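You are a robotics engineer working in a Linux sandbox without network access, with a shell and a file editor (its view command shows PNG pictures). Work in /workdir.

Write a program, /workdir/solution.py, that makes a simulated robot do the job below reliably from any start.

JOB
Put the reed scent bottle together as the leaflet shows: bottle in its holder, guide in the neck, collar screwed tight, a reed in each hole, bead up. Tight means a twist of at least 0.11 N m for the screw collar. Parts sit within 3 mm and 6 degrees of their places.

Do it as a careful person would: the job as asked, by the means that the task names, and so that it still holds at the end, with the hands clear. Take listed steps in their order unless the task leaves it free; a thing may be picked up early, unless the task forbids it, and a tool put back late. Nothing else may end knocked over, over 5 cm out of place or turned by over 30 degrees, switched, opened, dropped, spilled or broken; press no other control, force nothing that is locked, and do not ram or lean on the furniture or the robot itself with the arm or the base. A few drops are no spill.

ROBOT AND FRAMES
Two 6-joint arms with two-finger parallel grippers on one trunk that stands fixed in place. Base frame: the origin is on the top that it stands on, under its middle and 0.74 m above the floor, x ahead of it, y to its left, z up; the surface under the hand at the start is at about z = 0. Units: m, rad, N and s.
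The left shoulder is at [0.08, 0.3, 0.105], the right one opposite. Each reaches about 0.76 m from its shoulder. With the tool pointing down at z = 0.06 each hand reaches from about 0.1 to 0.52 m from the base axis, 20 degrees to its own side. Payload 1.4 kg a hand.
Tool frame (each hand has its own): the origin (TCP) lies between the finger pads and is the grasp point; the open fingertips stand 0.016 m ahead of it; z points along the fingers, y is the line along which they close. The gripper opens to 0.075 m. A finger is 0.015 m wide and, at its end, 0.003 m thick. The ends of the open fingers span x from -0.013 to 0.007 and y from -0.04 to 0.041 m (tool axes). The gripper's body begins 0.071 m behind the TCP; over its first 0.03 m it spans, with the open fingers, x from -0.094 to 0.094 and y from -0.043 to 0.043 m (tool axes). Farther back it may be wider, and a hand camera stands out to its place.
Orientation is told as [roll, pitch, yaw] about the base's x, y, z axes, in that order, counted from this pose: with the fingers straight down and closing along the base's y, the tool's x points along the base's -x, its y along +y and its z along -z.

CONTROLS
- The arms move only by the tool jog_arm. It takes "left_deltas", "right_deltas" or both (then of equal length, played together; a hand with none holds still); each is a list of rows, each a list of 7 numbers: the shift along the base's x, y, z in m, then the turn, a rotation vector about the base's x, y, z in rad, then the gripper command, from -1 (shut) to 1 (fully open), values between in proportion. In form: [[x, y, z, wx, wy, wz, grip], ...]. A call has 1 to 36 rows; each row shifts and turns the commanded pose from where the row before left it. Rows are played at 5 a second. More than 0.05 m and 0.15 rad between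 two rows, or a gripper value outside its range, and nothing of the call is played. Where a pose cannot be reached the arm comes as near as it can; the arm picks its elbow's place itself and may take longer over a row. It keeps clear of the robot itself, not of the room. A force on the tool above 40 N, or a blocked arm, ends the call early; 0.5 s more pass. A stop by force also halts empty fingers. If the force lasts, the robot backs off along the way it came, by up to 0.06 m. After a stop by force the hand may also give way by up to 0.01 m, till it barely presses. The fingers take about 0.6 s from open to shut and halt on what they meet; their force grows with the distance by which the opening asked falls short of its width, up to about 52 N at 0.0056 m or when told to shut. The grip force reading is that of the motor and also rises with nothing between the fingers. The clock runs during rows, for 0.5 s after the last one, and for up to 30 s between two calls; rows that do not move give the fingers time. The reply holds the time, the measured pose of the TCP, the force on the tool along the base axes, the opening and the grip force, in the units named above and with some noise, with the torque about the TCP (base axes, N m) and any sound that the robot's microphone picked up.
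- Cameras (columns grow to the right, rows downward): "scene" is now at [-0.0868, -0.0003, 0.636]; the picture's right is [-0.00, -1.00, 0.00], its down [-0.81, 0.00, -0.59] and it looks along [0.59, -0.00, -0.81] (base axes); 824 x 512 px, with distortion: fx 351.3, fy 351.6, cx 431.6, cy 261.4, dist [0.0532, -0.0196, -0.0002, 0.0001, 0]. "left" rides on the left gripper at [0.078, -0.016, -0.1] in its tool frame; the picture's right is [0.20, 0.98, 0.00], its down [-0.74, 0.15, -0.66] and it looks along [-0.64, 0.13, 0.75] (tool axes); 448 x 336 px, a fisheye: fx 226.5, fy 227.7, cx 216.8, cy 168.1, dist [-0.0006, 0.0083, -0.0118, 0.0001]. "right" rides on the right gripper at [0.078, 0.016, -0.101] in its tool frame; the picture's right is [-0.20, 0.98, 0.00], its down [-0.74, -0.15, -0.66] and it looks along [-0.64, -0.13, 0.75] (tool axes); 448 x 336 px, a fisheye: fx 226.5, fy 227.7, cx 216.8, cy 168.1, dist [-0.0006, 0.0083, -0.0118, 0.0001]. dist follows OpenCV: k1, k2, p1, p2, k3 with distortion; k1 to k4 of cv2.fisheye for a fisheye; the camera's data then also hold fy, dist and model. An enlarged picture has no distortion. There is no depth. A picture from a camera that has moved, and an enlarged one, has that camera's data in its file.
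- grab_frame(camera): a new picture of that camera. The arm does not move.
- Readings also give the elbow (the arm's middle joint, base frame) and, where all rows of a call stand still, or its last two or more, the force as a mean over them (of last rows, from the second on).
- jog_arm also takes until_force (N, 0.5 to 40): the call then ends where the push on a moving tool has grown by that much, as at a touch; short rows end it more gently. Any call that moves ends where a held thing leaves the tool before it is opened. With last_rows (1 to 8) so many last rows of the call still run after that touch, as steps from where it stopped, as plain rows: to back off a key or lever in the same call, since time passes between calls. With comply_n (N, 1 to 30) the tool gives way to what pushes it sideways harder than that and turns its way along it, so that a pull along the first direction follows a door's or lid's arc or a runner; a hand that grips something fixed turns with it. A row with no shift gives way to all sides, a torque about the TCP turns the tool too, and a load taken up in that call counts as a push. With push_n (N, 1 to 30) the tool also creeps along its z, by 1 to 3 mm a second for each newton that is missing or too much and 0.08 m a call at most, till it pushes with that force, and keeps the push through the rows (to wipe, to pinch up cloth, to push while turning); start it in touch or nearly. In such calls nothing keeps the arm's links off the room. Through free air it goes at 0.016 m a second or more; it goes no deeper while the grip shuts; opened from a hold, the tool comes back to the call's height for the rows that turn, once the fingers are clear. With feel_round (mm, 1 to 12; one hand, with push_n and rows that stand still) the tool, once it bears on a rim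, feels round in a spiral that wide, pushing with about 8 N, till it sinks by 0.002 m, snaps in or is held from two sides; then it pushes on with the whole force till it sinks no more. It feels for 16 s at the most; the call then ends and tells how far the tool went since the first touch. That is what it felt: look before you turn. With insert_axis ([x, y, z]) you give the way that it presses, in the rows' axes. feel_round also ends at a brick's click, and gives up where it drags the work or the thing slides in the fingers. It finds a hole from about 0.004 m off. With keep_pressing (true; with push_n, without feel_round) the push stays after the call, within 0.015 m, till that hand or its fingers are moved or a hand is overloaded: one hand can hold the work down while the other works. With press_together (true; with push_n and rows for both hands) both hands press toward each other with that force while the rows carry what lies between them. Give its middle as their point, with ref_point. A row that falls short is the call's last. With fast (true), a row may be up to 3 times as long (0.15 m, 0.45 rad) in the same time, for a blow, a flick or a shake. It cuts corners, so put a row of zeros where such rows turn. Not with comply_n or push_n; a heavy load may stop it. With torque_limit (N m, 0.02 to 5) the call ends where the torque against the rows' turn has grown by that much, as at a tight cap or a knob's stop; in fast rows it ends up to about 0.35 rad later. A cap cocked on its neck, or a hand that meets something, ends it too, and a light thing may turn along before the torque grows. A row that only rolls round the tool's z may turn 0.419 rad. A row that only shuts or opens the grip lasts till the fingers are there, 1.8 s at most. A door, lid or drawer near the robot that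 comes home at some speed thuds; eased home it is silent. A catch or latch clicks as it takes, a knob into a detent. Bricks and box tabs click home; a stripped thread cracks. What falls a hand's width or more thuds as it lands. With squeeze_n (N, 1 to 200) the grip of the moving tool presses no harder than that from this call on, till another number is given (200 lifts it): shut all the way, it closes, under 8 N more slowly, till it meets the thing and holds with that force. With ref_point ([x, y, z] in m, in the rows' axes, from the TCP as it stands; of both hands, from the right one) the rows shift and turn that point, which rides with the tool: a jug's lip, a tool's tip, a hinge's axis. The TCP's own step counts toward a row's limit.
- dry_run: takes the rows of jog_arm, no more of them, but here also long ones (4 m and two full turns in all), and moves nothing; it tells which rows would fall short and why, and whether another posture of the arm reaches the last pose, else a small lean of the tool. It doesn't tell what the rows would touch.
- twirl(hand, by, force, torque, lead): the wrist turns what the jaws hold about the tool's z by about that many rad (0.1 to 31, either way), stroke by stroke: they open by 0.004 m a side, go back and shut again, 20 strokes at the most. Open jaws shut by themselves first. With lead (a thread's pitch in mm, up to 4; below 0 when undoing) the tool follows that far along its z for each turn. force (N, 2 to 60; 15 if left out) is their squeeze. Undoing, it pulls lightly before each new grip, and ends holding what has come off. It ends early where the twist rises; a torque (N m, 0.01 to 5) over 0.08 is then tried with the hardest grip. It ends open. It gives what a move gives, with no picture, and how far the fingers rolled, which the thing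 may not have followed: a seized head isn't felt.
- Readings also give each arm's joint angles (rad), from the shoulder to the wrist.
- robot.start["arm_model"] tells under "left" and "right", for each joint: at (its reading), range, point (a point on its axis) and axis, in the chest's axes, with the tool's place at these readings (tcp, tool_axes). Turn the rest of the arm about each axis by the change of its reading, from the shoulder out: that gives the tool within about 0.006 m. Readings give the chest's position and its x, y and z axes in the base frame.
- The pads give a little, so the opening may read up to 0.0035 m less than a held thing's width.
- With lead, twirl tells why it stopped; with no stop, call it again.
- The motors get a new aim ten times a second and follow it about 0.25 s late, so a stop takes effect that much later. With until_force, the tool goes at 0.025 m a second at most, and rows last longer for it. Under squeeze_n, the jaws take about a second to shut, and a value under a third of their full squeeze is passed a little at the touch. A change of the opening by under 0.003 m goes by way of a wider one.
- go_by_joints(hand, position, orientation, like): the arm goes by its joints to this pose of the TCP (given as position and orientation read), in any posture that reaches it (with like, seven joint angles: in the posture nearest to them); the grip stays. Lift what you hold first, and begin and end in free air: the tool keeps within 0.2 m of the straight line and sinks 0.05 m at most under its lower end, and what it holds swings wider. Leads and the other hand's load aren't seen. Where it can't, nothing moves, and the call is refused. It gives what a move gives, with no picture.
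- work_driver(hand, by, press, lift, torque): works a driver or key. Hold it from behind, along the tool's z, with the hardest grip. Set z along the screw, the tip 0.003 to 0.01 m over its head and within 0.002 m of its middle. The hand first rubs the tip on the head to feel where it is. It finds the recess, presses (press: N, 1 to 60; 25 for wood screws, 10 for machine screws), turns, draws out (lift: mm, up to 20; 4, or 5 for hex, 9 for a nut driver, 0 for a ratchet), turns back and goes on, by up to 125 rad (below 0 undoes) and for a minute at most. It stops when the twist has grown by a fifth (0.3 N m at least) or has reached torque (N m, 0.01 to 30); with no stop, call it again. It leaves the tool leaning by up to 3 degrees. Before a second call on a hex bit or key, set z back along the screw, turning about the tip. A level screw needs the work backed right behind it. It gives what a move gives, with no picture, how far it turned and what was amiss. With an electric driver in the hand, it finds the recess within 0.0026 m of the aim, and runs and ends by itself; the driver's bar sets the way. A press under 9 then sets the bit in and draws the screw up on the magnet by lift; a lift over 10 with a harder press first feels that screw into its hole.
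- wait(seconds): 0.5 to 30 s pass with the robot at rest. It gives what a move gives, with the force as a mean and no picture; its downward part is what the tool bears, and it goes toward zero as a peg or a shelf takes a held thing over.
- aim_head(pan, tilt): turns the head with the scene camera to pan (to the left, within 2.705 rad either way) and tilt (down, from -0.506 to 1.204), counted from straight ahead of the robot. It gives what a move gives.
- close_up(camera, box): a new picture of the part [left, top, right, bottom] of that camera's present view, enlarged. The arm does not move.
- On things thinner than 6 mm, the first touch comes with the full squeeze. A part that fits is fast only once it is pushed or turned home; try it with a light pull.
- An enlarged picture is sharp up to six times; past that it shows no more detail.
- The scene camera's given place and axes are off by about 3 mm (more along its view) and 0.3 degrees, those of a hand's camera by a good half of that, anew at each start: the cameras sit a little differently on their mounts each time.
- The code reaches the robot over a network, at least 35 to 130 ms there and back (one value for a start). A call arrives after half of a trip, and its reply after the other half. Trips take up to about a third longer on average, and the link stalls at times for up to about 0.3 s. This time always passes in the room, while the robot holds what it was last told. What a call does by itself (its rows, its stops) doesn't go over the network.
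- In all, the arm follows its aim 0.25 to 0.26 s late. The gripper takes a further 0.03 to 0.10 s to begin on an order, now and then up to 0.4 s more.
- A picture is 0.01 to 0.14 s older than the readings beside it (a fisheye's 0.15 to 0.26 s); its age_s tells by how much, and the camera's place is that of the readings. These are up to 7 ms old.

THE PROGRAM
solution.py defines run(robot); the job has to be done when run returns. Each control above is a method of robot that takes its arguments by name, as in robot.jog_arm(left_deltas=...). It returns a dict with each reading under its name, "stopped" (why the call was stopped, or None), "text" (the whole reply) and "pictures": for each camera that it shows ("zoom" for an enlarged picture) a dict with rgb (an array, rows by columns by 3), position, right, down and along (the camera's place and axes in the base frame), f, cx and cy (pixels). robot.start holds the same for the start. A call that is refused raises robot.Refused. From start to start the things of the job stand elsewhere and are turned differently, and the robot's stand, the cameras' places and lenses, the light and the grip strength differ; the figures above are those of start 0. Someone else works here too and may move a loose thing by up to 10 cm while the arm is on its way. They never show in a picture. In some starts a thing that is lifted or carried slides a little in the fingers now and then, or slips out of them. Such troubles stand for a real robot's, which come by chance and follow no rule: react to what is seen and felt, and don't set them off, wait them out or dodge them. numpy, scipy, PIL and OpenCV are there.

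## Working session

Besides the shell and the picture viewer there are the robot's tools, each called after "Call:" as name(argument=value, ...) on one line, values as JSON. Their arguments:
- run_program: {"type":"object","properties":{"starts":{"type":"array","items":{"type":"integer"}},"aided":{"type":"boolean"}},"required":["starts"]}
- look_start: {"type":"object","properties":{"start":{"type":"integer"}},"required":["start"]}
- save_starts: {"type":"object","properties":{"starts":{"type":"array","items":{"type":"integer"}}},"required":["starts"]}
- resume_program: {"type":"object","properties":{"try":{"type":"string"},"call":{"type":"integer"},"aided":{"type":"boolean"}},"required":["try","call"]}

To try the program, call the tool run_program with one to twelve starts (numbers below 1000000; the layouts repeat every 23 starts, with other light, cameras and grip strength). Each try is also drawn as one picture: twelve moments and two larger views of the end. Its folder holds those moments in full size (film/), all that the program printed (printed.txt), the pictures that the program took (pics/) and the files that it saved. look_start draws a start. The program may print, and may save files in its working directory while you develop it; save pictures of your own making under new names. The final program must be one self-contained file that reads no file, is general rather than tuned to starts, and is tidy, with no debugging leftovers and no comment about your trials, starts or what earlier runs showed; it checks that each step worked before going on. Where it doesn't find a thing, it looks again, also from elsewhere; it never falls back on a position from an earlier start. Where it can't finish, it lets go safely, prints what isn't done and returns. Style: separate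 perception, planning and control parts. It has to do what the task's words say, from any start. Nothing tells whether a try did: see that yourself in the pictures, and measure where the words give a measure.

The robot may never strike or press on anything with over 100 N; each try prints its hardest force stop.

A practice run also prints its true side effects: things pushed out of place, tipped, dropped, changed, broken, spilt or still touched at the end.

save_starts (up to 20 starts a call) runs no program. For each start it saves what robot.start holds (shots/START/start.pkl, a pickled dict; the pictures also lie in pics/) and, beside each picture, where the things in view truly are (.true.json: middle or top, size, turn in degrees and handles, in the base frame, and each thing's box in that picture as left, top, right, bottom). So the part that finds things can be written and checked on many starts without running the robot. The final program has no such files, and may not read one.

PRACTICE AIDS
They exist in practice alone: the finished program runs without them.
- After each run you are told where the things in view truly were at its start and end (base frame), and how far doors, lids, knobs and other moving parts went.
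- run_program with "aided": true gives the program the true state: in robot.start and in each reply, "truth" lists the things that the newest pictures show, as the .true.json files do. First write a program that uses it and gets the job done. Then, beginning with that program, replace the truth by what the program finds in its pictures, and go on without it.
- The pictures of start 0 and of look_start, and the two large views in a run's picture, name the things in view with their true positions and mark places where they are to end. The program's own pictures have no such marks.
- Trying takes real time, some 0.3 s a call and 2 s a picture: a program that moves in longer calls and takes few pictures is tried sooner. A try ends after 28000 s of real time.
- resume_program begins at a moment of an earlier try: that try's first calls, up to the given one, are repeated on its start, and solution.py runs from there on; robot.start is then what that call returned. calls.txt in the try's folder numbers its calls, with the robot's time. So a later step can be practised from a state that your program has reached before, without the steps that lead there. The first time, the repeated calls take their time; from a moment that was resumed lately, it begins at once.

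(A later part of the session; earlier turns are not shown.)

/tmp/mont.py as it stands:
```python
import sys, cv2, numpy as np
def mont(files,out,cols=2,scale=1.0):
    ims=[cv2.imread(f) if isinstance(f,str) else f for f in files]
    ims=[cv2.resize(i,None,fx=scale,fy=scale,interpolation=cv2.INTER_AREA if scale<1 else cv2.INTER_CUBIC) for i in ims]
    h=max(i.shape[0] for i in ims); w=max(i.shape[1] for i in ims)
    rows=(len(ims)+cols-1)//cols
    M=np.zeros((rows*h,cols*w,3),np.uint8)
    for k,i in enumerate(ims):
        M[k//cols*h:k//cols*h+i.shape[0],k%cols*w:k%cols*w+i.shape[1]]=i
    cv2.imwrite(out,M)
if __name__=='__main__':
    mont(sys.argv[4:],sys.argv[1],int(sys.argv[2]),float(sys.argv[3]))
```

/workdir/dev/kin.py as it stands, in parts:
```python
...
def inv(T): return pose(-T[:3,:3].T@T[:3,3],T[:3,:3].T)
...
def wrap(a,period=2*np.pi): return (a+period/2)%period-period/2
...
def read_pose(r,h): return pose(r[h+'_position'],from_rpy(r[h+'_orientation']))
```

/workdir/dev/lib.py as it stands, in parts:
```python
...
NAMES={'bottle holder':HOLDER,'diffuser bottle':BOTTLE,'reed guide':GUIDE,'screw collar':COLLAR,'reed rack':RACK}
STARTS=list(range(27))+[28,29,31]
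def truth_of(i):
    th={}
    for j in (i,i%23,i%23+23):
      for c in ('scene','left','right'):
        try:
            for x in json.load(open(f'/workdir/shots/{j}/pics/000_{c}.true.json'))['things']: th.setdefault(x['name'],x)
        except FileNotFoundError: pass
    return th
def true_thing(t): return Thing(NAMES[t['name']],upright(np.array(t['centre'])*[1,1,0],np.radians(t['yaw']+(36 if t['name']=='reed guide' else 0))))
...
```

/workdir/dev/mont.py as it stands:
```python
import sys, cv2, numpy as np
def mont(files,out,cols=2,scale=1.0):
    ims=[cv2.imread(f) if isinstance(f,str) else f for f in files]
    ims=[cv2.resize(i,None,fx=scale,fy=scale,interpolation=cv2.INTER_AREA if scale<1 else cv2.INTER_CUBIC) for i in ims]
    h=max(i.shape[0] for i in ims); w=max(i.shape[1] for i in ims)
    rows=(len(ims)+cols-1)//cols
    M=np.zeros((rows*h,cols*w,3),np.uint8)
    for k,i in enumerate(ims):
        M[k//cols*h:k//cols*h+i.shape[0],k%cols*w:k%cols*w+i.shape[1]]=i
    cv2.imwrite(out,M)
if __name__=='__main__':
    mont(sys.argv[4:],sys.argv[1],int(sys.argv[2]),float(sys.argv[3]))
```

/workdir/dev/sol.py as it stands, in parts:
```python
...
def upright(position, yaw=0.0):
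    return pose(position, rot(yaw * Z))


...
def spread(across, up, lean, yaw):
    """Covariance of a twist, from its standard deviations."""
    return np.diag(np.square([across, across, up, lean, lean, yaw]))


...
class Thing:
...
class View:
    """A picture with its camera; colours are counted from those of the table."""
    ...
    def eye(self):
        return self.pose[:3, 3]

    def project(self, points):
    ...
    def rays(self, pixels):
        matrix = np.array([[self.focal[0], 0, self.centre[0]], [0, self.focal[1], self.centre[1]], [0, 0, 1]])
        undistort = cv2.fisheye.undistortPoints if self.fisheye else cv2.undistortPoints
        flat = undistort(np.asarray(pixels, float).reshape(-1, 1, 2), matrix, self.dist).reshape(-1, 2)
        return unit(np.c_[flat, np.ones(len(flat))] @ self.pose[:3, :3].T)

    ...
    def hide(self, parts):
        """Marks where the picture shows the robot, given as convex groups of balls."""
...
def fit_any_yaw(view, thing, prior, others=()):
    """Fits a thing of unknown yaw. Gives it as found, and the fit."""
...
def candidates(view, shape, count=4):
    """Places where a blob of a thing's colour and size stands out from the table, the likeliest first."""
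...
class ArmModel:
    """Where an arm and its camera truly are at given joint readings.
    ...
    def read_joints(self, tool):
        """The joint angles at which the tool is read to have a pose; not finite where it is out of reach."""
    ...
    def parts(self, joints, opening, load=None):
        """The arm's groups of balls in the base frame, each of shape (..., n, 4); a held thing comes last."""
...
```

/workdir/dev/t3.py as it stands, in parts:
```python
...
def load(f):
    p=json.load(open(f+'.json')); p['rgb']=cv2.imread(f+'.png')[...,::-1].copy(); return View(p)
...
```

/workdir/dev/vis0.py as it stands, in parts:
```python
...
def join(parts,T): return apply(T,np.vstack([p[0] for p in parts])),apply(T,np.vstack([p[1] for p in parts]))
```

View /workdir/pics/t.png

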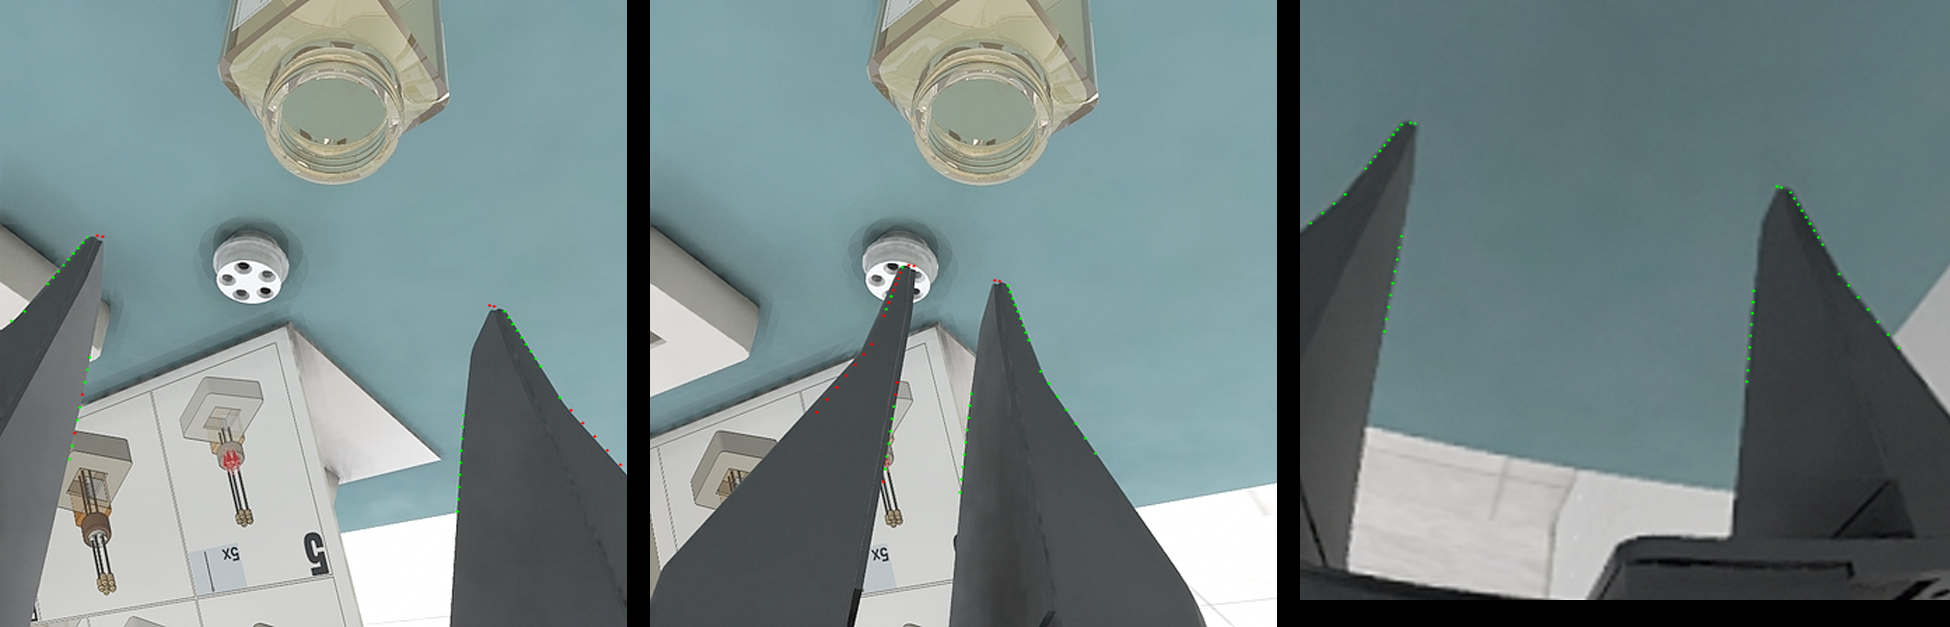

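```bash
cd /workdir; cat > dev/t13.py <<'EOF'
from lib import *
import kin
for s in (0,23):
    start,log=pickle.load(open(f'/workdir/runs/005_start{s}/log.pkl','rb'))
    wide=View(log[0]['r']['pictures']['scene'])
    for e in (log[1],log[3]):
        v=View(e['r']['pictures']['zoom'],wide.table)
        g=np.dstack(np.meshgrid(np.arange(824),np.arange(511))).reshape(-1,2)
        uv=np.float32(wide.project(v.eye+v.rays(g))).reshape(511,824,2)
        a=cv2.remap(wide.channels[...,0],uv[...,0],uv[...,1],cv2.INTER_CUBIC); k=v.focal[0]/wide.focal[0]; b=cv2.GaussianBlur(v.channels[...,0],(0,0),.6*k)
        W=np.eye(2,3,dtype=np.float32); cv2.findTransformECC(np.ascontiguousarray(b),a,W,cv2.MOTION_TRANSLATION)
        print(k,W[:,2],W[:,2]/k)
EOF
python3 dev/t13.py
cat > dev/t8.py <<'EOF'
from lib import *
import kin
for i in STARTS:
    s=pickle.load(open(f'/workdir/shots/{i}/start.pkl','rb')); v=View(s['pictures']['scene']); th=truth_of(i); out=[]; t0=time.time()
    for h,sg in (('left',1),('right',-1)):
        m=ArmModel(sg); T=kin.read_pose(s,h); m.mount=inv(T)@View(s['pictures'][h]).pose; v.hide(m.parts(m.read_joints(T),.075))
    for n,sh in NAMES.items():
        if n not in th: out.append(f'{sh.name} ?'); continue
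        T=true_thing(th[n]); good=[];bad=[]
        for p in candidates(v,sh):
            got,f=fit_any_yaw(v,Thing(sh,upright(p)),spread(.3*sh.reach,.0005,.003,.1))
            d=np.linalg.norm(got.position-T.position); y=np.degrees(wrap(got.yaw-T.yaw,sh.period or 1e-9))
            (good if d<.015 else bad).append((f.quality,d,y))
        g=max(good,default=(0,0,0)); out.append('%s %.2f %2.0f %3.0f (%.2f)'%(sh.name[:3],g[0],g[1]*1000,g[2],max(bad,default=(0,))[0]))
    print('%2d'%i,' | '.join(out),'%.1fs'%(time.time()-t0))
EOF
python3 dev/t8.py
```

```text
6.91488756048961 [-2.48 -2.16] [-0.36 -0.31]
15.66239681184173 [-5.38 -7.14] [-0.34 -0.46]
6.8229461756373935 [-2.65 -2.45] [-0.39 -0.36]
15.658640226628895 [-6.23 -8.13] [-0.4  -0.52]
 0 hol 0.88  7  -0 (0.16) | bot 0.60  4   1 (0.28) | gui 0.66  7   0 (0.10) | col 0.75  7  -0 (0.39) | rac 0.73  5  -1 (0.34) 10.0s
 1 holder ? | bot 0.68 12   7 (0.35) | gui 0.71 10   1 (0.18) | col 0.78 12  -0 (0.49) | rac 0.97 11  -0 (0.27) 7.4s
 2 hol 0.95  3  -0 (0.17) | bot 0.65  0  -2 (0.47) | gui 0.69  3  -0 (0.30) | col 0.77  3   0 (0.33) | rac 0.82  3  -0 (0.20) 8.4s
 3 hol 0.81  7   0 (0.50) | bot 0.70  6  -6 (0.27) | gui 0.71  6   1 (0.17) | col 0.71  6  -0 (0.29) | rac 0.83  6   1 (0.00) 7.2s
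 4 hol 0.82  5  -1 (0.28) | bot 0.60  6   8 (0.32) | gui 0.69  6  -1 (0.17) | col 0.77  6  -0 (0.30) | rac 0.76  5  -0 (0.47) 8.1s
 5 hol 0.83  5  -0 (0.18) | bot 0.71  6  -7 (0.39) | gui 0.71  5  -2 (0.16) | col 0.64  3  -0 (0.00) | rac 0.75  3  -1 (0.17) 6.8s
 6 hol 0.87  4   0 (0.30) | bot 0.62  8  -7 (0.43) | gui 0.69  4  -0 (0.45) | col 0.73  6  -0 (0.51) | rac 0.89  4  -0 (0.27) 6.9s
 7 hol 0.85 13   0 (0.94) | bot 0.77 12  -0 (0.46) | gui 0.74 11  -4 (0.35) | col 0.72 11   0 (0.40) | rac 0.76 13  -0 (0.00) 6.8s
 8 hol 0.92  3   0 (0.08) | bot 0.65  3   8 (0.47) | gui 0.66  4  -0 (0.24) | col 0.81  5  -0 (0.47) | rac 0.76  2  -1 (0.53) 8.4s
 9 hol 0.00  0   0 (0.33) | bot 0.92 11  -0 (0.29) | gui 0.68  7   8 (0.18) | col 0.63  8  -0 (0.26) | rac 0.69  7  -0 (0.58) 6.6s
10 hol 0.88  6  -0 (0.29) | bot 0.70  3   4 (0.33) | gui 0.69  6  -1 (0.24) | col 0.72  5   0 (0.00) | rac 1.00  8  -0 (0.13) 6.8s
11 hol 0.84  8   0 (0.24) | bot 0.89  8  -0 (0.30) | gui 0.73  8  -1 (0.16) | col 0.76  7  -0 (0.45) | rac 0.91  8   0 (0.00) 7.1s
12 holder ? | bot 0.66  2   5 (0.29) | gui 0.66  2  -9 (0.16) | col 0.81  3  -0 (0.27) | rac 0.98  3   0 (0.28) 5.4s
13 hol 0.87  1   0 (0.12) | bot 0.83  1  -2 (0.31) | gui 0.68  1   2 (0.19) | col 0.76  1   0 (0.24) | rac 0.97  2  -1 (0.00) 7.6s
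14 hol 0.88  3   0 (0.04) | bot 0.74  3   5 (0.29) | gui 0.72  4   0 (0.14) | col 0.66  2   0 (0.22) | rac 0.75  1  -0 (0.31) 8.0s
15 hol 0.00  0   0 (0.81) | bot 0.00  0   0 (0.66) | gui 0.00  0   0 (0.70) | col 0.66 12  -0 (0.25) | rac 0.00  0   0 (0.66) 6.4s
16 hol 0.89  2  -0 (0.18) | bot 0.69  4   4 (0.38) | gui 0.65  2  -8 (0.25) | col 0.00  0   0 (0.48) | rac 0.74  2   0 (0.35) 7.8s
17 hol 0.88  2   0 (0.11) | bot 0.84  1  -1 (0.29) | gui 0.73  2  -1 (0.48) | col 0.72  1   0 (0.29) | rac 0.82  2  -1 (0.53) 7.5s
18 hol 0.85  4   0 (0.19) | bot 0.73  6   5 (0.24) | gui 0.72  3  -2 (0.19) | col 0.82  5  -0 (0.23) | rac 0.90  2  -0 (0.32) 7.1s
19 hol 0.87  5   0 (0.35) | bot 0.72  8   2 (0.52) | gui 0.69  5   0 (0.16) | col 0.70  6  -0 (0.00) | rac 0.52  6   0 (0.00) 6.4s
20 hol 0.86  3  -0 (0.21) | bot 0.71  3  -2 (0.27) | gui 0.60  3   2 (0.76) | col 0.75  4  -0 (0.24) | rac 0.96  2  -0 (0.00) 6.8s
21 hol 0.96  1   0 (0.19) | bot 0.72  3  -2 (0.35) | gui 0.67  3   8 (0.34) | col 0.75  4   0 (0.17) | rac 0.99  3   0 (0.23) 6.7s
22 hol 0.83  2   0 (0.30) | bot 0.69  2   1 (0.31) | gui 0.73  3   1 (0.19) | col 0.72  2   0 (0.51) | rac 0.78  2   0 (0.64) 6.5s
23 hol 0.84  4  -0 (0.29) | bot 0.69  4  -0 (0.30) | gui 0.70  7   0 (0.19) | col 0.76  6   0 (0.32) | rac 0.77  3  -0 (0.31) 7.0s
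24 holder ? | bot 0.77  2   5 (0.30) | gui 0.65  2  -0 (0.16) | col 0.75  2  -0 (0.31) | rac 0.68  3  -0 (0.30) 5.7s
25 hol 0.84  3   0 (0.94) | bot 0.69  4  -4 (0.47) | gui 0.69  5  -2 (0.16) | col 0.70  5  -0 (0.36) | rac 0.82  3  -0 (0.00) 6.5s
26 hol 0.98  3   0 (0.90) | bot 0.71  4  -5 (0.26) | gui 0.68  3   0 (0.19) | col 0.72  3  -0 (0.36) | rac 0.88  2  -0 (0.00) 6.4s
28 hol 0.81  4   0 (0.28) | bot 0.84  6  -1 (0.38) | gui 0.72  5   1 (0.16) | col 0.72  5  -0 (0.00) | rac 0.90  5  -0 (0.00) 6.5s
29 hol 0.81  3   1 (0.16) | bot 0.69  7  -4 (0.39) | gui 0.67  3   0 (0.18) | col 0.75  5  -0 (0.21) | rac 0.70  5  -0 (0.35) 8.0s
31 hol 0.85  6   1 (0.10) | bot 0.71  5   3 (0.46) | gui 0.71  8  -0 (0.23) | col 0.74  7  -0 (0.47) | rac 0.82  7   0 (0.54) 8.7s
```

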